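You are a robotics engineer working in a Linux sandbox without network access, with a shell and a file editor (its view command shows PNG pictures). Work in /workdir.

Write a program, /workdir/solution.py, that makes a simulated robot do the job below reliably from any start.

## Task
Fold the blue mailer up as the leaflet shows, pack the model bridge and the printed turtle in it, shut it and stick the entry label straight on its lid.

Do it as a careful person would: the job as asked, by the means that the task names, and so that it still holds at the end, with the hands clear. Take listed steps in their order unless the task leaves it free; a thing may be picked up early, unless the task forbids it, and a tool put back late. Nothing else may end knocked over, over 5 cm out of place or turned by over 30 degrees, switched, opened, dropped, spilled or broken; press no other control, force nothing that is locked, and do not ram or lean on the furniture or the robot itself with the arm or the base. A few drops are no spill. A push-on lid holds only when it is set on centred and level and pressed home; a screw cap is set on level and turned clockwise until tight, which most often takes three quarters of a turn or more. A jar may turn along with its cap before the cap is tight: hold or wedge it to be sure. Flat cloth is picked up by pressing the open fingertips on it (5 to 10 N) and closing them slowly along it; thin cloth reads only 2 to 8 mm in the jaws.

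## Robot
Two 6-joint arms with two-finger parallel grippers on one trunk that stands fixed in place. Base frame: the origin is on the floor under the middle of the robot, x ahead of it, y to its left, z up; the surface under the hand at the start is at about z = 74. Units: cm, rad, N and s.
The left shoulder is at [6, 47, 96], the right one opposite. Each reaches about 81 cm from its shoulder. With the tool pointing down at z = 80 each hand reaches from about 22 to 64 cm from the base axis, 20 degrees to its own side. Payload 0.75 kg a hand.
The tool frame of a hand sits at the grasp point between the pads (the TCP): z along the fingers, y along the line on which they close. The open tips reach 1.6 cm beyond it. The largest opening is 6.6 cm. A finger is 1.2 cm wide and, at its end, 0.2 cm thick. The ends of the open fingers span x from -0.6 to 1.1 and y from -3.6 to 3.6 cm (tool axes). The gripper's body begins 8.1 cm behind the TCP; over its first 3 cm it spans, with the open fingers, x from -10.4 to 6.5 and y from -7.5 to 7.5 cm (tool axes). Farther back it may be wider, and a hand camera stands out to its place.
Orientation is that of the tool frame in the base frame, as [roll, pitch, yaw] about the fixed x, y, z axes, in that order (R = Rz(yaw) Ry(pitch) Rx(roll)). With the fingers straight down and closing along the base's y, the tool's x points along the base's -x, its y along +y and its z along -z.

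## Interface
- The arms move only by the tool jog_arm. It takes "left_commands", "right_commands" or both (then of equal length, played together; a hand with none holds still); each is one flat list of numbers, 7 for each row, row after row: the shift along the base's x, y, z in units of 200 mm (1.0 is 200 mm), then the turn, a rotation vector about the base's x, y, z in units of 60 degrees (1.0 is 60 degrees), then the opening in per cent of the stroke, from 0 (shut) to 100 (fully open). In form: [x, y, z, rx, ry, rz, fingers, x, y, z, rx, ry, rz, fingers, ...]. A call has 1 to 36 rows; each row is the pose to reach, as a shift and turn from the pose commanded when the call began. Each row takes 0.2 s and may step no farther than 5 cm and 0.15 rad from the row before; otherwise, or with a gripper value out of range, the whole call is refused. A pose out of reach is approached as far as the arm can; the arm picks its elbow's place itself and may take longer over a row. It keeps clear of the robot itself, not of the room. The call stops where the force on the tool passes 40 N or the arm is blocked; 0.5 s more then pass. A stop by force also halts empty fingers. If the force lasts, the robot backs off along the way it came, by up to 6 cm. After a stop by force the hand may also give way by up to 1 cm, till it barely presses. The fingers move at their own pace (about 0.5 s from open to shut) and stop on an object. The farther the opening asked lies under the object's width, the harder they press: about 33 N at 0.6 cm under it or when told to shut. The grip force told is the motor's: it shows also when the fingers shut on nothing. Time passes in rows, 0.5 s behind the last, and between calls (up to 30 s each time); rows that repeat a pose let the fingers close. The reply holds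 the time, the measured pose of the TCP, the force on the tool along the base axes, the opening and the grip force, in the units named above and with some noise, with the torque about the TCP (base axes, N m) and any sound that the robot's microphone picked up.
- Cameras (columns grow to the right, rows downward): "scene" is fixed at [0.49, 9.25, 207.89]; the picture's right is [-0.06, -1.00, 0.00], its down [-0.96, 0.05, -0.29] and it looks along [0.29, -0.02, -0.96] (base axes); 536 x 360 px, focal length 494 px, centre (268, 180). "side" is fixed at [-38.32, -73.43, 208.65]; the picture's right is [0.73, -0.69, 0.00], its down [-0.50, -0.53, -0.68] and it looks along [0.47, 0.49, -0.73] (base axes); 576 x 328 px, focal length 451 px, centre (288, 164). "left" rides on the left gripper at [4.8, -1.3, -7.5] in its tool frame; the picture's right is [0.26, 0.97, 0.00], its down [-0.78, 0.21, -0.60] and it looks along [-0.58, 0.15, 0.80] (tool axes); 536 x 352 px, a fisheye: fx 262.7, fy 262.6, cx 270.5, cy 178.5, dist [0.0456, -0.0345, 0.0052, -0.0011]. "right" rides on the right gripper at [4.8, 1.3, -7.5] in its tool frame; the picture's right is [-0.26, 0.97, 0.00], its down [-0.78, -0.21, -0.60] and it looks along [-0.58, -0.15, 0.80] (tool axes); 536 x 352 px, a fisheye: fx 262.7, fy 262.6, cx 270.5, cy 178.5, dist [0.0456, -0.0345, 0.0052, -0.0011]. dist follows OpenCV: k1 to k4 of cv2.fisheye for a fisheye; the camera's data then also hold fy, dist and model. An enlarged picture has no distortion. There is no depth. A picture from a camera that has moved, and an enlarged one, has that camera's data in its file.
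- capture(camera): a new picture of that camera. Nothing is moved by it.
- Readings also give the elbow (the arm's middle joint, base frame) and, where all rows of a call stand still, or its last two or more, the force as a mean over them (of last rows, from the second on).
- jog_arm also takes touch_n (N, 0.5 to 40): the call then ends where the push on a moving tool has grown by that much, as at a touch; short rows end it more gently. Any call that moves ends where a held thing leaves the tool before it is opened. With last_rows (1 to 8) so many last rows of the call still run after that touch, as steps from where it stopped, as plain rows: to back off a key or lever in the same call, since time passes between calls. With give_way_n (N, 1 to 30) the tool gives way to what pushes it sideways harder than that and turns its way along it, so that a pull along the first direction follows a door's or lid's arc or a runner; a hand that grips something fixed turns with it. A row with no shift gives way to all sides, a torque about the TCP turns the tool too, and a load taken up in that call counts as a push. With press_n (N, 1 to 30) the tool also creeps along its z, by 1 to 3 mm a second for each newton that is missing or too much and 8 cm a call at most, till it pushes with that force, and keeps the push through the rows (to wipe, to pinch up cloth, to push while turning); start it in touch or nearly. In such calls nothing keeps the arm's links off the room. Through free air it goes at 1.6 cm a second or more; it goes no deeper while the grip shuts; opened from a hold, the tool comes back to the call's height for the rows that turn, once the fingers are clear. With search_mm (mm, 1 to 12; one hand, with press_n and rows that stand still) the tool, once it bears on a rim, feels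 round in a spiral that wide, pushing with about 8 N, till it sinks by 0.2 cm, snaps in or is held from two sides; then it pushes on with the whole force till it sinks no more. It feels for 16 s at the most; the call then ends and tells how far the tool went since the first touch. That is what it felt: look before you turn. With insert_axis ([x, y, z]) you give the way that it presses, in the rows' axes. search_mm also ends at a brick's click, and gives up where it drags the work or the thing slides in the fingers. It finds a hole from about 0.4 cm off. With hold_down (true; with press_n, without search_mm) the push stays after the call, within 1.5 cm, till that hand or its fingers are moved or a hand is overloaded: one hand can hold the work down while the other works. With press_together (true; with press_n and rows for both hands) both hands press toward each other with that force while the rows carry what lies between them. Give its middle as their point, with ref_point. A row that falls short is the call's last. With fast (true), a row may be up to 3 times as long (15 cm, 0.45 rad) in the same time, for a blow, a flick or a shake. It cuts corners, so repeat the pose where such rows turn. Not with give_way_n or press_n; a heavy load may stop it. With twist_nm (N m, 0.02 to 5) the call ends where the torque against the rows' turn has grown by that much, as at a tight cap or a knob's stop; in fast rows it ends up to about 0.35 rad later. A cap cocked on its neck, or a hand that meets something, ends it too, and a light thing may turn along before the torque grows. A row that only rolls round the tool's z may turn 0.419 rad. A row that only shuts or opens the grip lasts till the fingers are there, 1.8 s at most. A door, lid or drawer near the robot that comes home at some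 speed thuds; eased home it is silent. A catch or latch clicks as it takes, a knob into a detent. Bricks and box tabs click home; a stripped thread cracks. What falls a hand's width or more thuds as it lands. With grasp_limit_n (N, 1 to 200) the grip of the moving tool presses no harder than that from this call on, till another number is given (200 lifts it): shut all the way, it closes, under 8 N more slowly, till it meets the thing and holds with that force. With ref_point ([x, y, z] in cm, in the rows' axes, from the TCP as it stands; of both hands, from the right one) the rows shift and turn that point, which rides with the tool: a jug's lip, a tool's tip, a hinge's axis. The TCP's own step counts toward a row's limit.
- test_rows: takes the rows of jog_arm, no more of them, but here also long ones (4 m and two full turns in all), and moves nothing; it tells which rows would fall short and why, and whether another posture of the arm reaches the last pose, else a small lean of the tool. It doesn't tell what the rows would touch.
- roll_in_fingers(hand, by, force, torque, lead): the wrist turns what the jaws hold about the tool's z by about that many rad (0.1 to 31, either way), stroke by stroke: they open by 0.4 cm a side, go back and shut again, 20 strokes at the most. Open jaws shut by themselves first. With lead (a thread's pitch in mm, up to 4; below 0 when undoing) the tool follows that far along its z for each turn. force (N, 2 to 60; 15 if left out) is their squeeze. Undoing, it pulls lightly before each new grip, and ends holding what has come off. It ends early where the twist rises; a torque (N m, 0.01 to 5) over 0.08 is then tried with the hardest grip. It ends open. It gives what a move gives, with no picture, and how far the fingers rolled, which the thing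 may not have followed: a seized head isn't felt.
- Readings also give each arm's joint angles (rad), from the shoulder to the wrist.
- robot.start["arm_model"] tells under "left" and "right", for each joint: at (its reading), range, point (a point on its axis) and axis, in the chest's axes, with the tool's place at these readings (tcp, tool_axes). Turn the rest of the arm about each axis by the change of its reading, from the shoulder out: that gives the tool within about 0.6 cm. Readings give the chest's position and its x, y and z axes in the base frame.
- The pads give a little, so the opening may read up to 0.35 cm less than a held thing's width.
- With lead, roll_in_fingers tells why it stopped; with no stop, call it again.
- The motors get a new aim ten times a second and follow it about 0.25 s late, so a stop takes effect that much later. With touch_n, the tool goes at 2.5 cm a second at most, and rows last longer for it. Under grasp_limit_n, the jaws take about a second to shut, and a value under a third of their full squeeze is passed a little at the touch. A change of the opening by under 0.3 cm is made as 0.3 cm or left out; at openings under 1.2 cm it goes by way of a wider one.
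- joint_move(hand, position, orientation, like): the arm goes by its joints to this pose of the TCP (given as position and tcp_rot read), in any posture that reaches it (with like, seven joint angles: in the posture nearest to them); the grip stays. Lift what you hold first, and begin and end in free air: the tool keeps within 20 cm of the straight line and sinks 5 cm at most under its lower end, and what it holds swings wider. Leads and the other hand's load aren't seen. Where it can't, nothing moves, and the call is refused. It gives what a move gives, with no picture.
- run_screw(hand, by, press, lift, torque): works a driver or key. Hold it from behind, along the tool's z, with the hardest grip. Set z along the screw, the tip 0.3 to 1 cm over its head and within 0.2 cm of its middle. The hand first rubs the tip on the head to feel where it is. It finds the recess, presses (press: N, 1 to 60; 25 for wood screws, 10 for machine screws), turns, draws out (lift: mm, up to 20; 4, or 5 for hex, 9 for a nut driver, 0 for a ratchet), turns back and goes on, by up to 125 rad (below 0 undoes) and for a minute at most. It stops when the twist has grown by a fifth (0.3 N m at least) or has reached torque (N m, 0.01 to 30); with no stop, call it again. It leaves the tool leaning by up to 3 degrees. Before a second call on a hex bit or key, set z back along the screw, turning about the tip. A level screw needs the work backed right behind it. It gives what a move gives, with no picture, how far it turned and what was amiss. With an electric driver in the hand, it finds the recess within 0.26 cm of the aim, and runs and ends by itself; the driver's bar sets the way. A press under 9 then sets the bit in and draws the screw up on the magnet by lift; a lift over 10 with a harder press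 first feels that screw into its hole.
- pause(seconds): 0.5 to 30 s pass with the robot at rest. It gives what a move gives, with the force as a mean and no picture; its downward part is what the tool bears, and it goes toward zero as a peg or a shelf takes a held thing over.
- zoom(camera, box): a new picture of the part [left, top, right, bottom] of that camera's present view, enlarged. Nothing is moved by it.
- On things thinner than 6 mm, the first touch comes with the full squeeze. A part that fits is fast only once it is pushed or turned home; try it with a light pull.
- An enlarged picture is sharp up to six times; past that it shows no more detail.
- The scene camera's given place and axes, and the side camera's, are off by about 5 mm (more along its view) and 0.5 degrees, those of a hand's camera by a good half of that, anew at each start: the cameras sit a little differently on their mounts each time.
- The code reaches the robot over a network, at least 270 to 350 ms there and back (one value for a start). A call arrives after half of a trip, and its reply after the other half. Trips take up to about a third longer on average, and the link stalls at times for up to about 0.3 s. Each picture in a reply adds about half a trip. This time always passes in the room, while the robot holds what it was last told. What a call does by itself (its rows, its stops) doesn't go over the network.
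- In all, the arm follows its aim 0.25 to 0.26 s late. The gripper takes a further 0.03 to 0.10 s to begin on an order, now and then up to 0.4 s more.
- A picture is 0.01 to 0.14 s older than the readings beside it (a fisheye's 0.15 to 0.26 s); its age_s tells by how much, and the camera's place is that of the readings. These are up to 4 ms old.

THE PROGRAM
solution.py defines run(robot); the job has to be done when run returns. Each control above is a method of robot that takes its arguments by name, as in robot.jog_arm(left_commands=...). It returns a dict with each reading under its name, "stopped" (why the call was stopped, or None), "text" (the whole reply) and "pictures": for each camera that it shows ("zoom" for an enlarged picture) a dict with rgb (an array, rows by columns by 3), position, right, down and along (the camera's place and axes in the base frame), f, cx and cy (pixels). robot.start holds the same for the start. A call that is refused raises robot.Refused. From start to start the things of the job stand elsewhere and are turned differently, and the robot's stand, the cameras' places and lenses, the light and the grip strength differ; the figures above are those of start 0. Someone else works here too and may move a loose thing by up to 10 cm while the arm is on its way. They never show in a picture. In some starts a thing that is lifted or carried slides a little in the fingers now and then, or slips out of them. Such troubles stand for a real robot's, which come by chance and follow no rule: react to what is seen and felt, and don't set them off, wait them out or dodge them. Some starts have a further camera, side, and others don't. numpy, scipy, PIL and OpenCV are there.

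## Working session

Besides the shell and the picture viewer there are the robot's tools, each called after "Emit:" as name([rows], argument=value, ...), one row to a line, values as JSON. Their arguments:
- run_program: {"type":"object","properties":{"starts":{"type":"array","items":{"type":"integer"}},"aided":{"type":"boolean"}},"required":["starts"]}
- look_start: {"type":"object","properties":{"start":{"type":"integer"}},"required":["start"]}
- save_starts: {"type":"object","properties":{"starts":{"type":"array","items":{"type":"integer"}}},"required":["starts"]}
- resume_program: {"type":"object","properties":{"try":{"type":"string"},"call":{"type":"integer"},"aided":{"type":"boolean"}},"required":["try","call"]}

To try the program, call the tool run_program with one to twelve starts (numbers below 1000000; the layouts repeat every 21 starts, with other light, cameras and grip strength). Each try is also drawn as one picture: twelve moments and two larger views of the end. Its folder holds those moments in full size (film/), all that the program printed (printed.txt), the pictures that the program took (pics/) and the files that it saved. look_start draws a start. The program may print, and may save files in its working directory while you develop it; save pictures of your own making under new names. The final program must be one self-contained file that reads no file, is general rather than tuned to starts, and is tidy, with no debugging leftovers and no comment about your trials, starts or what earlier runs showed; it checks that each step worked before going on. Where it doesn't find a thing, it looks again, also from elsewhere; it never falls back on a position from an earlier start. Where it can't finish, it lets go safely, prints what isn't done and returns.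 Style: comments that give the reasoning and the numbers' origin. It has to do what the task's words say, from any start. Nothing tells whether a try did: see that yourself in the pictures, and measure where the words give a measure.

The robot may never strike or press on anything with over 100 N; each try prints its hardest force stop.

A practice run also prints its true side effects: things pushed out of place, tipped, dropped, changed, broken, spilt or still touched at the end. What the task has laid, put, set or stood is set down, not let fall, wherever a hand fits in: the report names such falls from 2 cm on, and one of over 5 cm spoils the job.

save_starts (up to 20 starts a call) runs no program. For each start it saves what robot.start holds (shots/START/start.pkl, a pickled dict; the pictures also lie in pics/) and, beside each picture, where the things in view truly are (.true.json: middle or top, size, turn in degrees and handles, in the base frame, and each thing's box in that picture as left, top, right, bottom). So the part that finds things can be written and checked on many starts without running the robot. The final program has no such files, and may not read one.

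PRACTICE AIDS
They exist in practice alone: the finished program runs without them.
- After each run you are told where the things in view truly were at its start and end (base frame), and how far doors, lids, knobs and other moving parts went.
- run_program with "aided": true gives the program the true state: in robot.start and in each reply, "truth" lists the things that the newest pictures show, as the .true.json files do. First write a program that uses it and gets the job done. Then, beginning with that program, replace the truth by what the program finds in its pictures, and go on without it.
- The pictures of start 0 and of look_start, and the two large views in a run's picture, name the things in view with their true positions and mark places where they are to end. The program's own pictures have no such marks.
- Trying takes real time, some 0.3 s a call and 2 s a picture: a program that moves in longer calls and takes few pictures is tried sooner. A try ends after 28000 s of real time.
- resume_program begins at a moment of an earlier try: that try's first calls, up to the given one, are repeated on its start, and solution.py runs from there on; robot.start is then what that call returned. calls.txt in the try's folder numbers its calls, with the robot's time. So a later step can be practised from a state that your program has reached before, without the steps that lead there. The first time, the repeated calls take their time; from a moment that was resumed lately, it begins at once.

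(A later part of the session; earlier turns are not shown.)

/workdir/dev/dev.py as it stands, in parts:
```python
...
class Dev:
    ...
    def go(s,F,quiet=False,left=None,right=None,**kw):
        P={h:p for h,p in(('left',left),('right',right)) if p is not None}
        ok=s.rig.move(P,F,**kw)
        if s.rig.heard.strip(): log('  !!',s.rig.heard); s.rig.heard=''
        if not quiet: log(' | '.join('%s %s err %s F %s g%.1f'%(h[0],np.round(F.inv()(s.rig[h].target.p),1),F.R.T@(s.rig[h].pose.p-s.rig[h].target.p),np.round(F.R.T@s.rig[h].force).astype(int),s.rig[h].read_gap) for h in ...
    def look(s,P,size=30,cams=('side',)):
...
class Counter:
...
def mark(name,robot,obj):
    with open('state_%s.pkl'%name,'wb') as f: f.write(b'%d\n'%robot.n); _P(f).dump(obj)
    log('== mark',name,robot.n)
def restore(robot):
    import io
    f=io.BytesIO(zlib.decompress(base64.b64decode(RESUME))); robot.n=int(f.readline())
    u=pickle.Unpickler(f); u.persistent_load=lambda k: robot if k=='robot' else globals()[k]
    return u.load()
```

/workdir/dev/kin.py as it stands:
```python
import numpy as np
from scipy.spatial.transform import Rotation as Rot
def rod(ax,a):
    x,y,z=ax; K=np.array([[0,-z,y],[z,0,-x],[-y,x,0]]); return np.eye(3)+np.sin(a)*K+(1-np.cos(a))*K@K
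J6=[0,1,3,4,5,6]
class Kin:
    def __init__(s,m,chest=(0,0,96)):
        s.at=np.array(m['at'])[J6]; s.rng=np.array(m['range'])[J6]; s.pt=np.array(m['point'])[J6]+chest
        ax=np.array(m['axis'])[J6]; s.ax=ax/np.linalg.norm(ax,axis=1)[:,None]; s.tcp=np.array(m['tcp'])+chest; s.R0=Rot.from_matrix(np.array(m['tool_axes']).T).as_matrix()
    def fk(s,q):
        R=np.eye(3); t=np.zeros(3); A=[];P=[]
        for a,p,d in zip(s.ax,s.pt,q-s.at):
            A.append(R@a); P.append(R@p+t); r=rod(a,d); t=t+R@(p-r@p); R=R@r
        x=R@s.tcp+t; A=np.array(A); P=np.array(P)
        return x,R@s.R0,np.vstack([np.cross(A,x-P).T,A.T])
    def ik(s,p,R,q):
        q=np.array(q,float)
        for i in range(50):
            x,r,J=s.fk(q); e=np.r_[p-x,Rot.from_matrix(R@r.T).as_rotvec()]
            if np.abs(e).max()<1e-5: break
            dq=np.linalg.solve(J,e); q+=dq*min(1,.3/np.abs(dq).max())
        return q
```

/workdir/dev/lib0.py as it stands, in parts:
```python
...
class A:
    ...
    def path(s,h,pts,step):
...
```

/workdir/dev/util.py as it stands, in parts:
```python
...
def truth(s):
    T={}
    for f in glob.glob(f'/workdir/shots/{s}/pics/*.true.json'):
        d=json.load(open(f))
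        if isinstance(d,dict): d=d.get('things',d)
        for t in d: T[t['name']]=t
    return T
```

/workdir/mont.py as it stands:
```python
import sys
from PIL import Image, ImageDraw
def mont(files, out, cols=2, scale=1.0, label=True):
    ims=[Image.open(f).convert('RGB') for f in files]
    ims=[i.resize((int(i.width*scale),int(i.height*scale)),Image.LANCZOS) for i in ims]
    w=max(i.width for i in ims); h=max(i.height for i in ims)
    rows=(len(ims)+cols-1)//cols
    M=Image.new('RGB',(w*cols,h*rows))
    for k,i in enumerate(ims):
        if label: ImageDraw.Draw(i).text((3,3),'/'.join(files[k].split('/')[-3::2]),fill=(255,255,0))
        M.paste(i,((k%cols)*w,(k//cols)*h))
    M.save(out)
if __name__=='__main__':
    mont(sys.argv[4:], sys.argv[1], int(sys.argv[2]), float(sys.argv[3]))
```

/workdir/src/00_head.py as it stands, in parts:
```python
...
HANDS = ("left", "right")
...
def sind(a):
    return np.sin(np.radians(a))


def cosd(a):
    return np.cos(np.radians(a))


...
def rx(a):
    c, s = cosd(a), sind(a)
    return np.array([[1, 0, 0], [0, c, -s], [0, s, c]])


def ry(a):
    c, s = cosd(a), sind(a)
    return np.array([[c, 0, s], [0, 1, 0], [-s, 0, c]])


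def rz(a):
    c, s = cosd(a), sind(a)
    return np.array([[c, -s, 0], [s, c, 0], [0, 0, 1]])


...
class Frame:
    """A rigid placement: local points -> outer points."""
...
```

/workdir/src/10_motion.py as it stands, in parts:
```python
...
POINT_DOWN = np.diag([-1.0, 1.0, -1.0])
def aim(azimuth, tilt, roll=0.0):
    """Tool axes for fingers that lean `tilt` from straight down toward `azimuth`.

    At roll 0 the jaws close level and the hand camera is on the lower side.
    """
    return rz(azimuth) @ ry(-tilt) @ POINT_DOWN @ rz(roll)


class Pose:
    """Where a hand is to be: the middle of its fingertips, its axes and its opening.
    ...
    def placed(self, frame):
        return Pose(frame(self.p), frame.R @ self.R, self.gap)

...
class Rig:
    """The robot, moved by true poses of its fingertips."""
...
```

```bash
cd /workdir && cat src/00_head.py src/10_motion.py
```

```text
import cv2
import numpy as np
from scipy.optimize import least_squares
from scipy.spatial.transform import Rotation

HANDS = ("left", "right")
SIDE = {"left": -1, "right": 1}          # which end of the mailer a hand works at
OTHER = {"left": "right", "right": "left"}
TABLE_Z = 74.0
UP = np.array([0.0, 0.0, 1.0])


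class Trouble(Exception):
    """A step cannot be done, or did not work."""


class OutOfReach(Trouble):
    """An arm cannot take a pose."""


# ---------------------------------------------------------------- geometry

def unit(v):
    v = np.asarray(v, float)
    return v / np.linalg.norm(v, axis=-1, keepdims=True)


def sind(a):
    return np.sin(np.radians(a))


def cosd(a):
    return np.cos(np.radians(a))


def wrap(a, period=360.0):
    return (a + period / 2) % period - period / 2


def rx(a):
    c, s = cosd(a), sind(a)
    return np.array([[1, 0, 0], [0, c, -s], [0, s, c]])


def ry(a):
    c, s = cosd(a), sind(a)
    return np.array([[c, 0, s], [0, 1, 0], [-s, 0, c]])


def rz(a):
    c, s = cosd(a), sind(a)
    return np.array([[c, -s, 0], [s, c, 0], [0, 0, 1]])


def from_rotvec(v):
    return cv2.Rodrigues(np.asarray(v, float))[0]


def to_rotvec(R):
    return Rotation.from_matrix(R).as_rotvec()


class Frame:
    """A rigid placement: local points -> outer points."""

    def __init__(self, p=(0, 0, 0), R=None):
        self.p = np.array(p, float)
        self.R = np.eye(3) if R is None else R

    def __call__(self, points):
        return np.asarray(points, float) @ self.R.T + self.p

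    def __matmul__(self, other):
        return Frame(self(other.p), self.R @ other.R)

    def inv(self):
        return Frame(-self.R.T @ self.p, self.R.T)

    @property
    def yaw(self):
        return np.degrees(np.arctan2(self.R[1, 0], self.R[0, 0]))


# ---------------------------------------------------------------- the arms

OPEN = 6.6
TIP = np.array([0.25, 0.0, 1.6])          # middle of the fingers' ends, tool frame
POINT_DOWN = np.diag([-1.0, 1.0, -1.0])


def aim(azimuth, tilt, roll=0.0):
    """Tool axes for fingers that lean `tilt` from straight down toward `azimuth`.

    At roll 0 the jaws close level and the hand camera is on the lower side.
    """
    return rz(azimuth) @ ry(-tilt) @ POINT_DOWN @ rz(roll)


class Pose:
    """Where a hand is to be: the middle of its fingertips, its axes and its opening.

    With `finger` = +1 or -1, `point` is the end of the finger on that side of the tool's y.
    """

    def __init__(self, point, R, gap=0.0, finger=0):
        self.p = np.asarray(point, float) - finger * gap / 2 * R[:, 1]
        self.R = R
        self.gap = gap

    def placed(self, frame):
        return Pose(frame(self.p), frame.R @ self.R, self.gap)

    def shifted(self, by):
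        return Pose(self.p + by, self.R, self.gap)

    def raised(self, by):
        return self.shifted(by * UP)

    def backed(self, by):
        return self.shifted(-by * self.R[:, 2])

    def opened(self, gap):
        return Pose(self.p, self.R, gap)

    @property
    def tool(self):
        return Frame(self.p - self.R @ TIP, self.R)


class Arm:
    """Kinematics of one arm, with what makes it differ from its readings and commands."""

    JOINTS = [0, 1, 3, 4, 5, 6]                       # the third of the seven readings is a dummy
    TOOL = np.array([[0, 0, 1.0], [0, 1, 0], [-1, 0, 0]])   # tool axes in the last link's

    def __init__(self, hand, start):
        model = start["arm_model"][hand]
        points = np.array(model["point"]) + start["chest position"]
        self.hand = hand
        self.shoulder = points[1]
        self.upper = np.linalg.norm(points[3] - points[1])
        self.fore = np.linalg.norm(points[5] - points[3])
        self.reach = np.linalg.norm(np.array(model["tcp"]) + start["chest position"] - points[5])
        self.crook = np.arccos((points[3] - points[1])[2] / self.upper) - model["at"][1]
        turn = np.sign(model["axis"][0][2])           # the left arm's three rolls count the other way
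        self.sense = np.array([turn, 1, 1, turn, 1, turn])
        self.range = np.array(model["range"])[self.JOINTS]
        self.offsets = np.zeros(6)                    # true minus read joint angles
        self.mount = np.zeros(6)                      # the hand camera's shift (cm) and turn (rad)
        self.read(start)
        self.gap = self.read_gap
        self.goal = self.q.copy()                     # read angles that the last move aimed at
        self.drag = np.zeros(6)                       # side of the friction band of each joint
        # The hands start pointing straight down and hang below their command.
        sagged = self.forward(self.q - self.sag(self.q)).p
        self.command = Frame([*self.tool_read.p[:2], self.tool_read.p[2] + 0.65], POINT_DOWN)

    def read(self, reply):
        self.tool_read = Frame(reply[self.hand + "_position"],
                               Rotation.from_euler("xyz", reply[self.hand + "_tcp_rot"]).as_matrix())
        self.q = np.array(reply[self.hand + "_joint angles"])[self.JOINTS]
        self.read_gap = reply[self.hand + "_finger_gap"]
        self.force = np.array(reply[self.hand + "_wrist_force"])

    def links(self, q):
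        """Elbow, wrist and tool axes at the joint angles q."""
        a = np.degrees(q * self.sense)
        waist = rz(a[0])
        elbow = self.shoulder + waist @ ry(a[1] + np.degrees(self.crook)) @ (self.upper * UP)
        fore = waist @ ry(a[1] + a[2] - 90)
        return elbow, elbow + self.fore * fore[:, 0], fore @ rx(a[3]) @ ry(a[4]) @ rx(a[5]) @ self.TOOL

    def forward(self, q):
        _, wrist, R = self.links(q)
        return Frame(wrist + self.reach * R[:, 2], R)

    def place_wrist(self, wrist):
        """The first three joint angles, elbow up."""
        d = wrist - self.shoulder
        far = np.linalg.norm(d)
        if not 15 < far < self.upper + self.fore - 0.7:
            raise OutOfReach(f"the {self.hand} arm does not reach {np.round(wrist)}")
        lift = np.arccos((self.upper ** 2 + far ** 2 - self.fore ** 2) / (2 * self.upper * far))
        bend = np.arccos((far ** 2 - self.upper ** 2 - self.fore ** 2) / (2 * self.upper * self.fore))
        return np.array([np.arctan2(d[1], d[0]) * self.sense[0],
                         np.arccos(d[2] / far) - lift - self.crook, bend + self.crook])

    def inverse(self, tool):
        """Joint angles for a tool frame, with the elbow up and the wrist bent down."""
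        q = self.place_wrist(tool.p - self.reach * tool.R[:, 2])
        a = np.degrees(q)
        W = (rz(a[0] * self.sense[0]) @ ry(a[1] + a[2] - 90)).T @ tool.R @ self.TOOL.T
        wrist = [np.arctan2(W[1, 0], -W[2, 0]), np.arccos(np.clip(W[0, 0], -1, 1)), np.arctan2(W[0, 1], W[0, 2])]
        return np.r_[q, wrist * self.sense[3:]]

    def angles_for(self, pose):
        """Read joint angles at which the hand truly has this pose."""
        q = self.inverse(pose.tool) - self.offsets
        # A straight wrist is singular: its two rolls would spin.
        if q[4] < 0.1 or np.any(q < self.range[:, 0] + 0.06) or np.any(q > self.range[:, 1] - 0.06):
            raise OutOfReach(f"the {self.hand} arm's joints do not allow {np.round(pose.p)}: {np.round(q, 2)}")
        return q

    def pose_at(self, q, gap):
        tool = self.forward(q + self.offsets)
        return Pose(tool(TIP), tool.R, gap)

    @property
    def pose(self):
        """Where the hand truly is."""
        return self.pose_at(self.q, self.read_gap)

    @property
    def target(self):
        """Where the hand was last sent."""
        return self.pose_at(self.goal, self.gap)

    def load(self, q):
        """Gravity's moments (N m) on the joints, from rough link masses (kg)."""
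        elbow, wrist, R = self.links(q)
        out = rz(np.degrees(q[0] * self.sense[0]))[:, 0]
        e, w, t = (elbow - self.shoulder) @ out, (wrist - elbow) @ out, R[:, 2] @ out
        at_elbow = 0.0981 * (1.64 * w + 10.0 * t)
        return np.array([0, at_elbow + 0.0981 * 2.79 * e, at_elbow, 0, 0, 0])

    def sag(self, q):
        """How far the joints rest beyond their command (fitted: rad per N m)."""
        return self.load(q) * [0, 0.002, 0.0011, 0, 0, 0]

    def band(self, q):
        """How far friction makes each joint trail its command (fitted; it grows with load)."""
        return ([2, 2.5, 4, 3.4, 3.8, 3] + np.abs(self.load(q)) * [0, 1.2, 0.8, 0, 0, 0]) / 1000

    def between(self, q0, pose, step, swing):
        """Joint angles, one set a row, that take the fingertips straight to a pose.

        With `swing` the wrist joints go evenly to their new angles, which keeps a large
        turn off the straight wrist and the roll's end stops; else the tool turns evenly.
        """
        first = self.pose_at(q0, pose.gap)
        q1 = self.angles_for(pose)
        turn = to_rotvec(pose.R @ first.R.T)
        spin = np.abs(q1 - q0).max() / 0.12 if swing else np.abs(q1 - q0).max() / 0.3
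        count = int(np.ceil(max(1, np.linalg.norm(pose.p - first.p) / step, np.linalg.norm(turn) / 0.09, spin)))
        path = []
        for t in np.arange(1, count + 1) / count:
            point = first.p + t * (pose.p - first.p)
            if swing:
                q = q0 + t * (q1 - q0)
                q[:3] = least_squares(lambda a: self.pose_at(np.r_[a, q[3:]], 0).p - point, q[:3], method="lm").x
            else:
                q = self.angles_for(Pose(point, from_rotvec(t * turn) @ first.R))
            if np.abs(q - (path[-1] if path else q0)).max() > 0.8:
                raise OutOfReach(f"the {self.hand} wrist would flip on the way to {np.round(pose.p)}")
            path.append(q)
        return path

    def plan(self, poses, step, swing):
        """Commands, one a row, that make up for sag and friction on the way through poses."""
        rows = []
        q0, drag, last = self.goal, self.drag, self.command
        for pose in poses:
            for q in self.between(q0, pose, step, swing):
                # A joint that moves by 2 mrad has to be pulled from the far edge of its band.
                drag = np.clip(drag + (q - q0) / 0.001, -1, 1)
                command = self.forward(q - self.sag(q) + drag * self.band(q))
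                turn = to_rotvec(command.R @ last.R.T)
                parts = int(max(np.linalg.norm(turn) / 0.145, np.linalg.norm(command.p - last.p) / 4.8)) + 1
                for t in np.arange(1, parts + 1) / parts:
                    rows.append((Frame(last.p + t * (command.p - last.p), from_rotvec(t * turn) @ last.R),
                                 pose.gap, q, drag))
                q0, last = q, command
        return rows


class Rig:
    """The robot, moved by true poses of its fingertips."""

    def __init__(self, robot):
        self.robot = robot
        self.arms = {hand: Arm(hand, robot.start) for hand in HANDS}
        self.heard = ""

    def __getitem__(self, hand):
        return self.arms[hand]

    def take(self, reply):
        for arm in self.arms.values():
            arm.read(reply)
        self.heard += " ".join(line for line in reply["text"].split("\n")
                               if not line.startswith(("left_", "right_", "chest", "clock", "left joints", "right joints", "stops so")))

    def move(self, paths, frame=None, step=1.0, swing=False, rest=0, free=False):
        """Take each named hand through its poses; `step` is cm a row.

        `free` says that the hands end in free air, where any miss is an error in the
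        command that we keep track of, and is learnt from. Returns whether the move ran through.
        """
        plans = {}
        for hand, poses in paths.items():
            poses = [poses] if isinstance(poses, Pose) else poses
            plans[hand] = self[hand].plan([p.placed(frame) if frame else p for p in poses], step, swing)
        count = max(map(len, plans.values())) + rest
        for first in range(0, count, 36):
            orders = {}
            for hand, rows in plans.items():
                arm, numbers = self[hand], []
                for i in range(first, min(first + 36, count)):
                    command, gap, q, drag = rows[min(i, len(rows) - 1)]
                    numbers += [*(command.p - arm.command.p) / 20,
                                *to_rotvec(command.R @ arm.command.R.T) / np.radians(60),
                                np.clip(100 * gap / OPEN, 0, 100)]
                orders[hand + "_commands"] = [float(n) for n in numbers]
                arm.command, arm.gap, arm.goal, arm.drag = command, gap, q, drag
            reply = self.robot.jog_arm(**orders)
            self.take(reply)
            if reply["stopped"] or "out of reach" in reply["text"]:
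                for hand in plans:
                    arm = self[hand]
                    arm.command, arm.goal = arm.forward(arm.q - arm.sag(arm.q)), arm.q.copy()
                return False
        if free:
            for hand in plans:
                arm = self[hand]
                arm.command.p += 0.5 * np.clip(arm.pose.p - arm.target.p, -1.5, 1.5)
        return True
```

```bash
cd /workdir && cat dev/dev.py dev/e.py mk.sh last.sh dev/dry.py dev/util.py
```

```text
import pickle, base64, zlib, time
from PIL import Image
np.set_printoptions(suppress=True,precision=2,linewidth=200)
def _proj(c,P):
    d=np.asarray(P,float)-c['position']; x=d@c['right']; y=d@c['down']; z=d@c['along']
    return np.stack([c['cx']+c['f']*x/z,c['cy']+c['f']*y/z],-1)
LOG=open('log.txt','w',buffering=1)
def log(*a): print(*a,file=LOG)
class Dev:
    def __init__(s,rig):
        s.rig=rig; s.r=rig.robot; s.n=0; s.T={}; s.cams=dict(s.r.start.get('pictures',{}))
        for c in('scene','side'):
            if c not in s.cams:
                try: s.cams[c]=s.r.capture(camera=c)['pictures'][c]
                except Exception: pass
    def truth(s,tag='',cams=('scene',)):
        seen={}
        for c in cams:
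            for t in s.r.capture(camera=c).get('truth',[]): s.T[t['name']]=t; seen[t['name']]=t
        if 'blue mailer' not in s.T: return
        m=s.T['blue mailer']
        log('  T',tag,m['centre'],m['yaw'],'tilt',m['tilt'],' '.join(''.join(w[0] for w in n.split()[2:])+'=%.0f'%t['now'] for n,t in sorted(seen.items()) if 'now' in t and abs(t['now'])>.5))
        return Frame([*m['centre'][:2],74],rz(m['yaw']))
    def ang(s,n): return s.T['blue mailer '+n]['now']
    def go(s,F,quiet=False,left=None,right=None,**kw):
        P={h:p for h,p in(('left',left),('right',right)) if p is not None}
        ok=s.rig.move(P,F,**kw)
        if s.rig.heard.strip(): log('  !!',s.rig.heard); s.rig.heard=''
        if not quiet: log(' | '.join('%s %s err %s F %s g%.1f'%(h[0],np.round(F.inv()(s.rig[h].target.p),1),F.R.T@(s.rig[h].pose.p-s.rig[h].target.p),np.round(F.R.T@s.rig[h].force).astype(int),s.rig[h].read_gap) for h in P))
    def look(s,P,size=30,cams=('side',)):
        for cn in cams:
            if cn in HANDS: im=s.r.capture(camera=cn)['pictures'][cn]['rgb']
            elif cn not in s.cams: continue
            else:
                c=s.cams[cn]; u,v=_proj(c,P); hw=size/2*c['f']/((P-c['position'])@c['along'])
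                im=s.r.zoom(camera=cn,box=[int(u-hw),int(v-hw*.67),int(u+hw),int(v+hw*.67)])['pictures']['zoom']['rgb']
            Image.fromarray(im).save('v%02d_%s.png'%(s.n,cn)); s.n+=1


class Counter:
    def __init__(s,robot,n=0): s._r=robot; s.n=n
    def __getattr__(s,k):
        f=getattr(s._r,k)
        if k in('start','Refused') or not callable(f): return f
        def g(**kw):
            s.n+=1; return f(**kw)
        return g
class _P(pickle.Pickler):
    def persistent_id(s,o):
        if isinstance(o,Counter): return 'robot'
        if isinstance(o,type) and globals().get(o.__name__) is o and o.__module__==Counter.__module__: return o.__name__
def mark(name,robot,obj):
    with open('state_%s.pkl'%name,'wb') as f: f.write(b'%d\n'%robot.n); _P(f).dump(obj)
    log('== mark',name,robot.n)
def restore(robot):
    import io
    f=io.BytesIO(zlib.decompress(base64.b64decode(RESUME))); robot.n=int(f.readline())
    u=pickle.Unpickler(f); u.persistent_load=lambda k: robot if k=='robot' else globals()[k]
    return u.load()

def lean(inward,back,side):
    """closing axis along `inward` (azimuth), fingers leaning `back` toward inward and `side` to the left of it"""
    return rz(inward)@ry(-back)@rx(side)@POINT_DOWN
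def run(robot):
    robot=Counter(robot); rig=Rig(robot); d=Dev(rig); F=d.truth()
    rig['left'].offsets=np.radians([0.13,-0.41,0.42,0.52,-0.65,-3.08]); rig['right'].offsets=np.radians([1.08,-0.47,0.73,-1.9,-1.93,-0.78])
    RR=aim(170,20,0); RL=lean(90,12,-12)@rz(-90)
    L=lambda v,z,R=RL,g=2.0: Pose((-4,v,z),R,g,-np.sign(R[1,1]))
    d.go(F,left=L(-11,15),right=Pose((17,0,15),RR,6.6),swing=True,step=3,free=True,rest=1)
    for z in(4,1.5): d.go(F,left=L(-10.75,z),right=Pose((17,0,z),RR,6.6),step=2,free=True,rest=1,quiet=True)
    d.go(F,left=L(-10.75,0.35),right=Pose((17,0,-.3),RR,6.6),step=.4)
    d.go(F,left=L(-10.0,0.4),step=.2)
    arc=lambda a,r=5.35,**k: L(-4.65-r*cosd(a),.4+r*sind(a),**k)
    for a in (15,30,45):
        d.go(F,left=[arc(a-7),arc(a)],step=.3); d.truth()
    d.go(F,left=[arc(45,7),arc(10,7,g=0)]); d.truth('released')
    d.go(F,left=[arc(5,4.8,g=0)]); d.truth()
    for a in (30,60,90,110,130,140,150,160,170,178):
        d.go(F,left=[arc(a-9,4.5,g=0),arc(a,4.5,g=0)],step=.6); d.truth()
        if a in(130,178):
            d.look(F((-2,-2,1)),30,('left',))
            d.go(F,left=[arc(b,4.5,g=0) for b in range(a,30,-20)]); d.truth('released')
            if a==130: d.go(F,left=[arc(b,4.5,g=0) for b in range(50,130,20)])
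    d.look(F((-2,-2,1)),30,('left','side'))
    mark('front',robot,rig)
#!/usr/bin/env python3
import sys,glob,zlib,base64,os
os.chdir('/workdir')
exp=sys.argv[1] if len(sys.argv)>1 else 'dev/e.py'
s=''.join(open(f).read() for f in sorted(glob.glob('src/*.py')))
if exp!='final':
    res=name=None
    if len(sys.argv)>2:
        run,name=sys.argv[2].split(':'); d=sorted(glob.glob('runs/%s*'%run))[-1]; b=open('%s/state_%s.pkl'%(d,name),'rb').read()
        res=base64.b64encode(zlib.compress(b)).decode(); print('resume',d,'call',int(b.split(b'\n')[0]))
    s+=open('dev/dev.py').read()+'RESUME=%r\nFROM=%r\n'%(res,name)+open(exp).read()
compile(s,'solution.py','exec'); open('solution.py','w').write(s)
#!/bin/bash
# last.sh cols scale : log + montage of the v*.png of the newest run
D=$(ls -d /workdir/runs/* | tail -1); echo $D; cat $D/log.txt
rm -f /tmp/a.png; F=$(find $D -maxdepth 1 -name 'v*.png' | sort); [ -n "$F" ] && python3 /workdir/mont.py /tmp/a.png ${1:-3} ${2:-1} $F
import sys,pickle,runpy,os,numpy as np
sys.path.insert(0,'/workdir/dev')
import util
from scipy.spatial.transform import Rotation as Rot
os.makedirs('/tmp/dry',exist_ok=True); os.chdir('/tmp/dry')
st=int(sys.argv[1]); G={'__name__':'sol'}; exec(compile(open('/workdir/solution.py').read(),'/workdir/solution.py','exec'),G)
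S=pickle.load(open(f'/workdir/shots/{st}/start.pkl','rb')); T=list(util.truth(st).values())
if len(sys.argv)>2:
    m=[t for t in T if t['name']=='blue mailer'][0]; m['centre'][:2]=map(float,sys.argv[2:4]); m['yaw']=float(sys.argv[4])
class R:
    start=S
    class Refused(Exception): pass
    def __getattr__(s,k): return lambda **kw: {**S,'truth':T,'pictures':{**S['pictures'],'zoom':S['pictures']['scene']}}
def take(self,reply):
    for a in self.arms.values(): a.q=a.goal.copy(); a.read_gap=a.gap
G['Rig'].take=take
try: G['run'](R()); print('dry ok')
except Exception as e:
    import traceback; print(''.join(traceback.format_tb(e.__traceback__)[1:3])[:700],repr(e)); sys.exit(1)
import json, numpy as np, cv2, glob, pickle
from PIL import Image
def load(png):
    d=json.load(open(png.replace('.png','.json')))
    d={k:(np.array(v,float) if isinstance(v,list) else v) for k,v in d.items()}
    d['rgb']=np.array(Image.open(png).convert('RGB')); return d
def proj(c,P):
    d=np.asarray(P,float)-c['position']; x=d@c['right']; y=d@c['down']; z=d@c['along']
    if c.get('model')=='fisheye':
        r=np.hypot(x,y); th=np.arctan2(r,z); k=c['dist']; td=th*(1+k[0]*th**2+k[1]*th**4+k[2]*th**6+k[3]*th**8); s=td/np.maximum(r,1e-9)
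        return np.stack([c['cx']+c['f']*x*s,c['cy']+c['fy']*y*s],-1)
    return np.stack([c['cx']+c['f']*x/z,c['cy']+c['f']*y/z],-1)
def truth(s):
    T={}
    for f in glob.glob(f'/workdir/shots/{s}/pics/*.true.json'):
        d=json.load(open(f))
        if isinstance(d,dict): d=d.get('things',d)
        for t in d: T[t['name']]=t
    return T
```

View /workdir/start0/pics/000_scene.png

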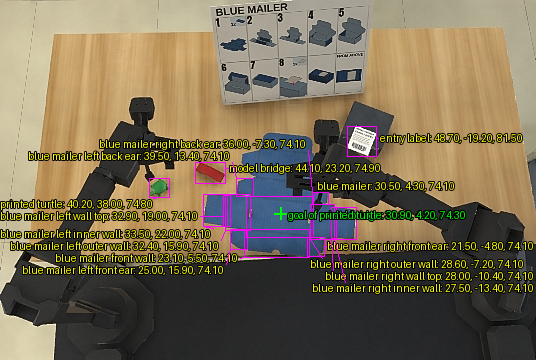

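View /workdir/start0/pics/000_side.png

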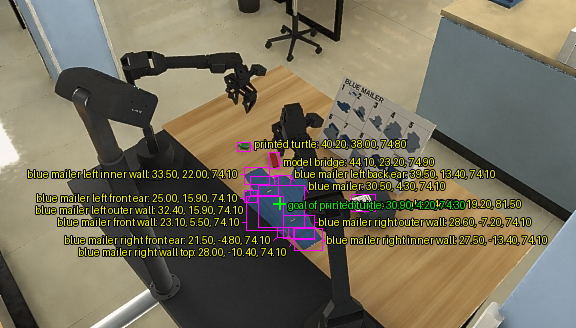

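```bash
cd /workdir && ls pics shots/12 shots/12/pics; python3 - <<'E'
import sys; sys.path.insert(0,'dev')
import util, json
for k,v in util.truth(12).items(): print(json.dumps(v))
E
cat dev/calfit.py dev/calfit2.py
```

```text
pics:

shots/12:
pics
start.pkl

shots/12/pics:
000_left.json
000_left.png
000_left.true.json
000_right.json
000_right.png
000_right.true.json
000_scene.json
000_scene.png
000_scene.true.json
000_side.json
000_side.png
000_side.true.json
{"name": "blue mailer", "centre": [38.9, 7.0, 74.1], "size": [17.6, 9.3, 0.3], "yaw": -106.0, "tilt": 0, "foot_top_z": [74.0, 74.3], "box": [22, -46, 166, 108]}
{"name": "model bridge", "centre": [53.2, 34.7, 74.9], "size": [8.0, 2.6, 1.8], "yaw": 105.0, "tilt": 0, "foot_top_z": [74.0, 75.8], "box": [229, 148, 283, 170]}
{"name": "blue mailer inside", "top": [39.3, 6.9, 74.3], "size": [13.2, 6.6], "yaw": -106.0}
{"name": "printed turtle", "centre": [43.7, 44.1, 74.8], "size": [5.5, 4.2, 1.7], "yaw": 39.0, "tilt": 0, "foot_top_z": [74.0, 75.7], "box": [317, 93, 353, 133]}
{"name": "entry label", "centre": [61.0, -20.6, 81.5], "size": [6.0, 7.0, 0.0], "yaw": -99.0, "tilt": 0, "foot_top_z": [81.5, 81.6]}
{"name": "blue mailer left inner wall", "centre": [43.9, 24.3, 74.1], "handles": [[44.5, 26.2, 74.1]], "moves": "turns", "axis": [0.96, -0.28, 0.0], "pivot": [43.2, 21.6, 74.1], "now": -0.0, "shut_open": [90.0, 0.0], "box": [166, 43, 228, 120]}
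{"name": "blue mailer left wall top", "centre": [43.1, 21.3, 74.1], "moves": "turns", "axis": [0.96, -0.28, 0.0], "pivot": [43.0, 20.9, 74.1], "now": -0.0, "shut_open": [90.0, 0.0], "box": [163, 44, 191, 101]}
{"name": "blue mailer left front ear", "centre": [34.8, 19.1, 74.1], "handles": [[35.6, 20.4, 74.1]], "moves": "turns", "axis": [0.96, -0.28, 0.0], "pivot": [34.0, 17.3, 74.1], "now": -0.0, "shut_open": [90.0, 0.0], "box": [144, -20, 193, 37]}
{"name": "blue mailer right front ear", "centre": [28.9, -1.0, 74.1], "handles": [[28.9, -2.5, 74.1]], "moves": "turns", "axis": [-0.96, 0.28, 0.0], "pivot": [29.3, 1.0, 74.1], "now": -0.0, "shut_open": [90.0, 0.0], "box": [26, -51, 77, 6]}
{"name": "blue mailer left outer wall", "centre": [42.2, 18.2, 74.1], "moves": "turns", "axis": [0.96, -0.28, 0.0], "pivot": [41.4, 15.5, 74.1], "now": -0.0, "shut_open": [90.0, 0.0], "box": [126, 19, 190, 105]}
{"name": "blue mailer right outer wall", "centre": [35.6, -4.2, 74.1], "moves": "turns", "axis": [-0.96, 0.28, 0.0], "pivot": [36.4, -1.5, 74.1], "now": -0.0, "shut_open": [90.0, 0.0], "box": [4, -35, 72, 65]}
{"name": "blue mailer right wall top", "centre": [34.7, -7.3, 74.1], "moves": "turns", "axis": [-0.96, 0.28, 0.0], "pivot": [34.8, -7.0, 74.1], "now": -0.0, "shut_open": [90.0, 0.0], "box": [7, -21, 44, 46]}
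{"name": "blue mailer right inner wall", "centre": [33.9, -10.3, 74.1], "handles": [[33.3, -12.2, 74.1]], "moves": "turns", "axis": [-0.96, 0.28, 0.0], "pivot": [34.6, -7.6, 74.1], "now": -0.0, "shut_open": [90.0, 0.0], "box": [-13, -37, 50, 56]}
{"name": "blue mailer front wall", "centre": [31.7, 9.1, 74.1], "moves": "turns", "axis": [0.28, 0.96, 0.0], "pivot": [34.4, 8.3, 74.1], "now": 0.0, "shut_open": [90.0, 0.0], "box": [28, -82, 185, 58]}
{"name": "blue mailer right back ear", "centre": [43.0, -5.1, 74.1], "handles": [[42.3, -6.4, 74.1]], "moves": "turns", "axis": [-0.96, 0.28, 0.0], "pivot": [43.8, -3.3, 74.1], "now": 0.0, "shut_open": [90.0, 0.0], "box": [16, 36, 49, 87]}
{"name": "blue mailer left back ear", "centre": [48.9, 15.0, 74.1], "handles": [[48.9, 16.5, 74.1]], "moves": "turns", "axis": [0.96, -0.28, 0.0], "pivot": [48.6, 13.0, 74.1], "now": 0.0, "shut_open": [90.0, 0.0], "box": [119, 84, 151, 107]}
import sys,pickle,glob; sys.path.insert(0,'/workdir/dev')
from util import *
from kin import *
from scipy.optimize import least_squares
np.set_printoptions(suppress=True,precision=2,linewidth=220)
segs=[((1.5,-10.33),(8.3,-10.33)),((10.5,-9.92),(12.5,-8.68)),((12.7,-8.3),(12.7,-5.5)),((13,-4.75),(14.3,-4.75)),((15.2,-4.32),(20.5,-4.06)),((20.7,-3.8),(20.7,-1.3)),((20.7,1.3),(20.7,3.8)),((20.5,4.06),(15.2,4.32)),((14.3,4.75),(13,4.75)),((12.7,5.5),(12.7,8.3)),((12.5,8.68),(10.5,9.92)),((12.5,14.6),(12.5,16.8)),((12.2,17.1),(8.2,18.49)),((7.25,19.7),(7.2,22.3)),((5,24.45),(0.2,24.45))]
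P=[];N=[];ID=[]
for i,(a,b) in enumerate(segs):
    a,b=np.array(a),np.array(b); d=b-a; L=np.linalg.norm(d); n=np.array([d[1],-d[0]])/L
    for p in np.linspace(a,b,int(L/.35)+2):
        for s in(1,-1): P.append([p[0]*s,p[1],.28]); N.append([n[0]*s,n[1],0]); ID.append(i)
P=np.array(P);N=np.array(N);ID=np.array(ID)
def edges(c,B,Pw,Nw,w):
    uv=proj(c,Pw); t=proj(c,Pw+.05*np.cross(Nw,[0,0,1]))-uv; t/=np.linalg.norm(t,axis=1)[:,None]; n=np.c_[t[:,1],-t[:,0]]; n*=np.sign(((proj(c,Pw+.05*Nw)-uv)*n).sum(1))[:,None]
    s=np.arange(-w-4,w+8.1,1.); X=(uv[:,None]+s[None,:,None]*n[:,None]-.5).astype(np.float32)
    v=cv2.remap(B,X[...,0],X[...,1],cv2.INTER_LINEAR,borderValue=0)
    out=[]
    for i in range(len(uv)):
        k=[j for j in range(4,len(s)-8) if v[i,j]>.08>=v[i,j+1] and v[i,j-3]>.14 and v[i,j+1:j+8].min()<-.1]
        if k:
            j=min(k,key=lambda j:abs(s[j])); out.append((i,s[j]+(v[i,j]-.08)/(v[i,j]-v[i,j+1])))
    i=np.array([o[0] for o in out],int); d=np.array([o[1] for o in out])
    return i,uv[i]+d[:,None]*n[i],n[i]
def moved(c,x,p,R):
    D=R@Rot.from_rotvec(np.radians(x[3:])).as_matrix()@R.T
    return {**c,'position':p+D@(c['position']-p)+R@x[:3],**{k:D@c[k] for k in('right','down','along')}}
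if __name__=='__main__':
  res={}
  for st in(10,12,19):
    T,pics=pickle.load(open(f'/workdir/runs/007_start{st}/pics.pkl','rb')); m_,log=pickle.load(open(f'/workdir/runs/007_start{st}/log.pkl','rb'))
    T=truth(st); m=T['blue mailer']; d=np.array(T['blue mailer right inner wall']['handles'][0])-T['blue mailer left inner wall']['handles'][0] if 'blue mailer right inner wall' in T else [np.cos(np.radians(m['yaw'])),np.sin(np.radians(m['yaw']))]; M=rod([0,0,1],np.arctan2(d[1],d[0]))
    Pw=P@M.T+[*m['centre'][:2],74]; Nw=N@M.T; x0={'left':np.zeros(6),'right':np.zeros(6)}
    for h,i,c in pics:
        r=log[i][2]; p=np.array(r[h+'_position']); R=Rot.from_euler('xyz',r[h+'_tcp_rot']).as_matrix()
        f=cv2.GaussianBlur(c['rgb'].astype(np.float32),(0,0),.7); B=(f[...,2]-f[...,0])/(f.sum(2)+30)
        x=x0[h].copy()
        for w in(40,25,12,6,3):
            k,uv,n=edges(moved(c,x,p,R),B,Pw,Nw,w)
            if len(k)<10: break
            o=least_squares(lambda x:np.r_[((proj(moved(c,x,p,R),Pw[k])-uv)*n).sum(1),x[:3]*w/3,x[3:]*w/20],x,loss='soft_l1',f_scale=w/6); x=o.x
        sd=np.sqrt(np.diag(np.linalg.inv(o.jac.T@o.jac)))
        if len(k)>90 and sd[:3].max()<.09:
            x0[h]=x; res.setdefault((st,h),[]).append((x,p,R,np.array(r[h+'_joint angles'])[J6],{a:b for a,b in c.items() if a!='rgb'},k,uv,n,Pw,Nw,r,log[i][0][h],log[i][1][h],m_[h]))
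  pickle.dump(res,open('/tmp/cal.pkl','wb'))
  for key,v in res.items():
    X=np.array([a[0] for a in v]); print(key,len(v),'mean',X.mean(0),'sd',X.std(0))
  for a in res[10,'right']: print(a[0],'world',a[2]@a[0][:3],a[2]@a[0][3:],a[3])
from calfit import *
res=pickle.load(open('/tmp/cal.pkl','rb'))
def grav(k,q):
    # gravity moment per joint from rough link masses (kg) at rough centres
    R=np.eye(3); t=np.zeros(3); A=[];Pp=[];Rs=[]
    for a,p,d in zip(k.ax,k.pt,q-k.at):
        A.append(R@a); Pp.append(R@p+t); r=rod(a,d); t=t+R@(p-r@p); R=R@r
    x=R@k.tcp+t; Rt=R@k.R0
    ms=[(1,.8,Pp[1]*.3+Pp[2]*.7),(2,.8,(Pp[2]+Pp[3])/2),(3,.32,(Pp[3]+Pp[4])/2),(4,.41,Pp[4]+Rt@[0,0,4.7]),(5,.7,Pp[4]+Rt@[-.8,0,11.5])]
    return np.array([sum(m*np.cross(c-Pp[j],[0,0,-.0981])@A[j] for l,m,c in ms if l>=j) for j in range(6)])
for key,v in res.items():
    k=Kin(v[0][-1]); Q=[k.ik(a[1],a[2],a[3]) for a in v]; G=[grav(k,q) for q in Q]
    for mode in('off','flex','lash'):
        def f(z):
            out=[]
            for a,q,g in zip(v,Q,G):
                dq=np.radians(z[:6])
                if mode!='off': dq=dq+np.radians(np.r_[0,z[12:16],0]*g)
                if mode=='lash': dq=dq+np.radians(np.r_[0,0,0,z[16:19]]*np.tanh(g/np.array([1,1,1,.05,.05,.01])))
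                p,R,_=k.fk(q+dq); p=p+R@z[6:9]; R=R@Rot.from_rotvec(np.radians(z[9:12])).as_matrix()
                x=np.r_[a[2].T@(p-a[1]),np.degrees(Rot.from_matrix(a[2].T@R).as_rotvec())]
                out.append((x-a[0])/[.05,.05,.05,.2,.2,.2])
            return np.r_[np.ravel(out),z[:6]/3,z[6:12]/.3,z[12:]/1]
        o=least_squares(f,np.zeros(19),loss='soft_l1'); r=o.fun[:-19].reshape(-1,6)*[.05,.05,.05,.2,.2,.2]
        print(key,mode,'dq',o.x[:6],'mount',o.x[6:12],o.x[12:] if mode!='off' else '','res',r.std(0))
```

View /workdir/shots/12/pics/000_scene.png

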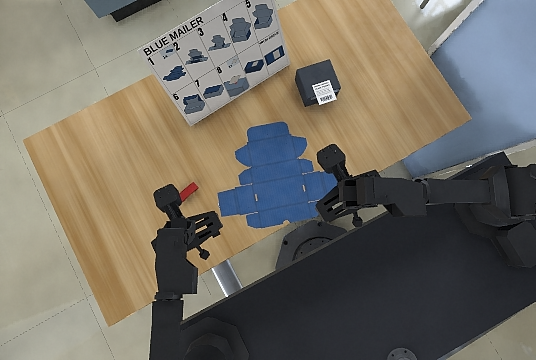

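```bash
cd /workdir && cat runs/010_start19/log.txt | head -70; ls runs/010_start19; cat runs/010_start19/calls.txt | head -10
```

```text
  T  [36.9, 4.8, 74.1] -91.0 tilt 0 
l [ -4.  -10.   15.3] err [-0.06 -0.13 -0.12] F [2 0 3] g2.0 | r [17. -0. 15.] err [-0.03 -0.08  0.25] F [-6  6 -1] g6.6
calls.txt
film
film.png
log.txt
pics
printed.txt
solution.py
1 0.2 s capture
2 5.1 s jog_arm
```

```bash
cd /workdir && sed -i '/sagged = self.forward/d' src/10_motion.py && cat >> dev/dev.py <<'E'
OFFS={19:([0.13,-0.41,0.42,0.52,-0.65,-3.08],[1.08,-0.47,0.73,-1.9,-1.93,-0.78]),10:([0.35,-0.58,0.94,0.65,-2.26,-1.62],[1.45,-1.21,1.58,-1.25,-3.9,2.96]),12:([0.24,-0.38,0.49,-0.49,-0.65,-0.35],[0.31,-0.37,0.78,-0.42,-1.57,-2.01])}
E
cat > dev/e.py <<'E'
def lean(inward,back,side):
    """closing axis along `inward` (azimuth), fingers leaning `back` toward inward and `side` to the left of it"""
    return rz(inward)@ry(-back)@rx(side)@POINT_DOWN
def run(robot):
    robot=Counter(robot); rig=Rig(robot); d=Dev(rig); F=d.truth()
    for h,o in zip(HANDS,OFFS[12]): rig[h].offsets=np.radians(o)
    # one hand: drag and turn
    R=aim(0,0,-90)
    d.go(F,left=Pose((-3,0,10),R,6.6),swing=True,step=3,free=True,rest=1)
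    d.go(F,left=Pose((-3,0,1.5),R,6.6),step=2,free=True,rest=1)
    for z in (.6,.3,0,-.3): d.go(F,left=Pose((-3,0,z),R,6.6),step=.3,rest=2)
    d.truth()
    d.go(F,left=Pose((-3,4,-.3),R,6.6),step=.5,rest=2); d.truth()
    d.go(F,left=Pose((-3,4,-.3),rz(16)@R,6.6),step=.5,rest=2); d.truth()
    d.go(F,left=Pose((-3,4,5),rz(16)@R,6.6),step=1); F=d.truth()
    # two hands
    RL=aim(10,15,0); RR=aim(170,15,0)
    d.go(F,left=Pose((-17,0,10),RL,6.6),right=Pose((17,0,10),RR,6.6),swing=True,step=3,free=True,rest=1)
    d.go(F,left=Pose((-17,0,1.5),RL,6.6),right=Pose((17,0,1.5),RR,6.6),step=2,free=True,rest=1)
    for z in (.6,.3,0): d.go(F,left=Pose((-17,0,z),RL,6.6),right=Pose((17,0,z),RR,6.6),step=.3,rest=2)
    d.truth()
    Gs=[Frame(F.p+t*(np.array([42,4,74])-F.p),rz(F.yaw+t*(-90-F.yaw))) for t in np.linspace(0,1,12)[1:]]
    d.go(Frame(),left=[Pose((-17,0,0),RL,6.6).placed(G) for G in Gs],right=[Pose((17,0,0),RR,6.6).placed(G) for G in Gs],rest=2)
    d.truth()
    d.go(Gs[-1],left=Pose((-17,0,8),RL,6.6),right=Pose((17,0,8),RR,6.6),step=1,free=True,rest=1)
    F=d.truth()
    mark('placed',robot,rig)
E
./mk.sh && python3 dev/dry.py 12
```

```text
dry ok
```

Emit:
run_program(starts=[12], aided=true)

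```text
start 12: the program ran to its end; ended at 41 s after 24 calls; force stops 0; side effects: none; picture: runs/012_start12/film.png
truly, at the start (base frame, cm): blue mailer middle [38.9, 7.0, 74.1], turned -106.0 degrees; model bridge middle [53.2, 34.7, 74.9], turned 105.0 degrees; blue mailer inside top [39.3, 6.9, 74.3], turned -106.0 degrees; printed turtle middle [43.7, 44.1, 74.8], turned 39.0 degrees; entry label middle [61.0, -20.6, 81.5], turned -99.0 degrees; blue mailer left inner wall middle [43.9, 24.3, 74.1], turned to -0.0 degrees (shut 90.0, open 0.0); blue mailer left wall top middle [43.1, 21.3, 74.1], turned to -0.0 degrees (shut 90.0, open 0.0); blue mailer left front ear middle [34.8, 19.1, 74.1], turned to -0.0 degrees (shut 90.0, open 0.0); blue mailer right front ear middle [28.9, -1.0, 74.1], turned to -0.0 degrees (shut 90.0, open 0.0); blue mailer left outer wall middle [42.2, 18.2, 74.1], turned to -0.0 degrees (shut 90.0, open 0.0); blue mailer right outer wall middle [35.6, -4.2, 74.1], turned to -0.0 degrees (shut 90.0, open 0.0); blue mailer right wall top middle [34.7, -7.3, 74.1], turned to -0.0 degrees (shut 90.0, open 0.0); blue mailer right inner wall middle [33.9, -10.3, 74.1], turned to -0.0 degrees (shut 90.0, open 0.0); blue mailer front wall middle [31.7, 9.1, 74.1], turned to 0.0 degrees (shut 90.0, open 0.0); blue mailer right back ear middle [43.0, -5.1, 74.1], turned to 0.0 degrees (shut 90.0, open 0.0); blue mailer left back ear middle [48.9, 15.0, 74.1], turned to 0.0 degrees (shut 90.0, open 0.0)
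truly, at the end (base frame, cm): blue mailer middle [42.4, 4.5, 74.2], turned -95.0 degrees; model bridge middle [53.2, 34.7, 74.9], turned 105.0 degrees; blue mailer inside top [42.8, 4.5, 74.3], turned -95.0 degrees; printed turtle middle [43.7, 44.1, 74.8], turned 39.0 degrees; entry label middle [61.0, -20.6, 81.5], turned -99.0 degrees; blue mailer left inner wall middle [44.0, 22.4, 74.2], turned to 0.0 degrees (shut 90.0, open 0.0); blue mailer left wall top middle [43.7, 19.3, 74.2], turned to -0.0 degrees (shut 90.0, open 0.0); blue mailer right inner wall middle [40.9, -13.4, 74.1], turned to 0.0 degrees (shut 90.0, open 0.0); blue mailer right wall top middle [41.2, -10.3, 74.2], turned to -0.0 degrees (shut 90.0, open 0.0); blue mailer left outer wall middle [43.4, 16.2, 74.2], turned to 0.0 degrees (shut 90.0, open 0.0); blue mailer right outer wall middle [41.5, -7.1, 74.2], turned to 0.0 degrees (shut 90.0, open 0.0); blue mailer left front ear middle [36.0, 15.6, 74.2], turned to 0.0 degrees (shut 90.0, open 0.0); blue mailer right back ear middle [48.9, -6.6, 74.2], turned to 0.0 degrees (shut 90.0, open 0.0); blue mailer left back ear middle [50.6, 14.4, 74.2], turned to 0.0 degrees (shut 90.0, open 0.0); blue mailer right front ear middle [34.2, -5.3, 74.2], turned to 0.0 degrees (shut 90.0, open 0.0); blue mailer right lid wing middle [56.4, -6.4, 74.2], turned to 0.0 degrees (shut 90.0, open 0.0)
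truly, parts that move: blue mailer left inner wall turns from 90 (shut) to 0 (open) degrees: -0 at the start, -0 to -0 on the way, 0 at the end; blue mailer left wall top turns from 90 (shut) to 0 (open) degrees: -0 at the start, -0 to -0 on the way, -0 at the end; blue mailer left front ear turns from 90 (shut) to 0 (open) degrees: -0 at the start, -0 to -0 on the way, 0 at the end; blue mailer right front ear turns from 90 (shut) to 0 (open) degrees: -0 at the start, -0 to -0 on the way, 0 at the end; blue mailer left outer wall turns from 90 (shut) to 0 (open) degrees: -0 at the start, -0 to -0 on the way, 0 at the end; blue mailer right outer wall turns from 90 (shut) to 0 (open) degrees: -0 at the start, -0 to 0.1 on the way, 0 at the end; blue mailer right wall top turns from 90 (shut) to 0 (open) degrees: -0 at the start, -0 to -0 on the way, -0 at the end; blue mailer right inner wall turns from 90 (shut) to 0 (open) degrees: -0 at the start, -0 to -0 on the way, 0 at the end
```

```bash
cd /workdir && ./last.sh
```

```text
/workdir/runs/012_start12
  T  [38.9, 7.0, 74.1] -106.0 tilt 0 
l [-3. -0. 10.] err [ 0.03  0.01 -0.06] F [-4 -7  1] g6.6
l [-3.   0.   1.5] err [-0.01 -0.09 -0.16] F [0 1 2] g6.6
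l [-3.  -0.   0.6] err [-0.08 -0.19 -0.17] F [-2 -4  5] g6.6
l [-3.   0.   0.3] err [ 0.06 -0.15  0.13] F [-1 -3 10] g6.6
l [-3.  0.  0.] err [ 0.07 -0.15  0.43] F [-3 -5 14] g6.6
l [-3.  -0.  -0.3] err [ 0.07 -0.1   0.73] F [-4 -7 16] g6.6
  T  [38.9, 7.0, 74.1] -106.0 tilt 0 
l [-3.   4.  -0.3] err [ 0.96 -0.1   0.75] F [ -4 -12  12] g6.6
  T  [42.4, 5.1, 74.1] -107.0 tilt 0 
l [-3.   4.  -0.3] err [0.41 0.44 0.75] F [5 9 3] g6.6
  T  [42.3, 5.3, 74.1] -106.0 tilt 0 
l [-3.  4.  5.] err [0.   0.18 0.07] F [ 1  0 -5] g6.6
  T  [42.2, 5.5, 74.2] -106.0 tilt 0 
l [-17.   0.  10.] err [-0.02 -0.02 -0.11] F [ 1  9 -3] g6.6 | r [17.  0. 10.] err [ 0.2  -0.13  0.12] F [-1  0  2] g6.6
l [-17.   -0.    1.5] err [0.03 0.1  0.1 ] F [0 1 1] g6.6 | r [17.   0.   1.5] err [ 0.12 -0.08  0.27] F [-2  0  3] g6.6
l [-17.    0.    0.6] err [ 0.06  0.15 -0.01] F [0 1 3] g6.6 | r [17.   0.   0.6] err [ 0.25 -0.14 -0.15] F [ 2 -2  4] g6.6
l [-17.    0.    0.3] err [0.02 0.23 0.31] F [ 0 -2  8] g6.6 | r [17.   0.   0.3] err [ 0.22 -0.09  0.16] F [ 5 -3  9] g6.6
l [-17.   0.   0.] err [-0.04  0.32  0.62] F [-2 -3 12] g6.6 | r [17.  0.  0.] err [0.06 0.01 0.48] F [10 -5 14] g6.5
  T  [42.2, 5.5, 74.2] -106.0 tilt 0 
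l [42. 21. 74.] err [0.74 0.17 0.51] F [ 7 -2  0] g6.6 | r [ 42. -13.  74.] err [-0.4   0.86  0.49] F [-7 -3  7] g6.6
  T  [42.5, 4.7, 74.2] -95.0 tilt 0 
l [-17.   0.   8.] err [-0.01 -0.05 -0.15] F [ 1  1 -5] g6.6 | r [17.  0.  8.] err [0.06 0.1  0.03] F [ 0  0 -4] g6.6
  T  [42.4, 4.5, 74.2] -95.0 tilt 0 
== mark placed 24
```

```bash
cd /workdir
cat > dev/e.py <<'E'
def lean(inward,back,side):
    """closing axis along `inward` (azimuth), fingers leaning `back` toward inward and `side` to the left of it"""
    return rz(inward)@ry(-back)@rx(side)@POINT_DOWN
def run(robot):
    robot=Counter(robot); rig=restore(robot); d=Dev(rig); F=d.truth()
    RR=aim(170,15,0); RL=lean(90,20,-12)@rz(-90)
    L=lambda v,z,R=RL,g=2.0: Pose((-4,v,z),R,g,-np.sign(R[1,1]))
    d.go(F,left=L(-11,10),right=Pose((17,0,8),RR,6.6),swing=True,step=3,free=True,rest=1)
    for z in(4,1.5): d.go(F,left=L(-10.9,z),right=Pose((17,0,z),RR,6.6),step=2,free=True,rest=1)
    d.go(F,left=L(-10.9,0.15),right=Pose((17,0,0.1),RR,6.6),step=.4)
    F=d.truth()
    d.go(F,left=L(-9.9,0.2),step=.2)
    arc=lambda a,r=5.25,**k: L(-4.65-r*cosd(a),.2+r*sind(a),**k)
    for a in (15,30,45):
        d.go(F,left=[arc(a-7),arc(a)],step=.3); d.truth()
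    d.go(F,left=[arc(45,7),arc(10,7,g=0)]); d.truth('released')
    d.go(F,left=[arc(5,4.8,g=0)]); d.truth()
    for a in (30,60,90,110,130,140,150,160,170,178):
        d.go(F,left=[arc(a-9,4.5,g=0),arc(a,4.5,g=0)],step=.6); d.truth()
        if a in(130,178):
            d.look(F((-2,-2,1)),30,('left','side'))
            d.go(F,left=[arc(b,4.5,g=0) for b in range(a,30,-20)]); d.truth('released')
            if a==130: d.go(F,left=[arc(b,4.5,g=0) for b in range(50,130,20)])
    d.look(F((-2,-2,1)),30,('left','side'))
    mark('front',robot,rig)
E
./mk.sh dev/e.py 012:placed && python3 dev/dry.py 12 42.4 4.5 -95
```

```text
resume runs/012_start12 call 24
  File "/workdir/solution.py", line 406, in run
    d.go(F,left=[arc(45,7),arc(10,7,g=0)]); d.truth('released')
    ~~~~^^^^^^^^^^^^^^^^^^^^^^^^^^^^^^^^^^
  File "/workdir/solution.py", line 354, in go
    ok=s.rig.move(P,F,**kw)
 OutOfReach("the left arm's joints do not allow [31.  9. 75.]: [ 1.05  0.5   2.01 -0.56  0.31  3.02]")
```

```bash
cd /workdir && sed -i 's/lean(90,20,-12)@rz(-90)/lean(90,20,-12)@rz(90)/' dev/e.py && ./mk.sh dev/e.py 012:placed && python3 dev/dry.py 12 42.4 4.5 -95
```

```text
resume runs/012_start12 call 24
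dry ok
```

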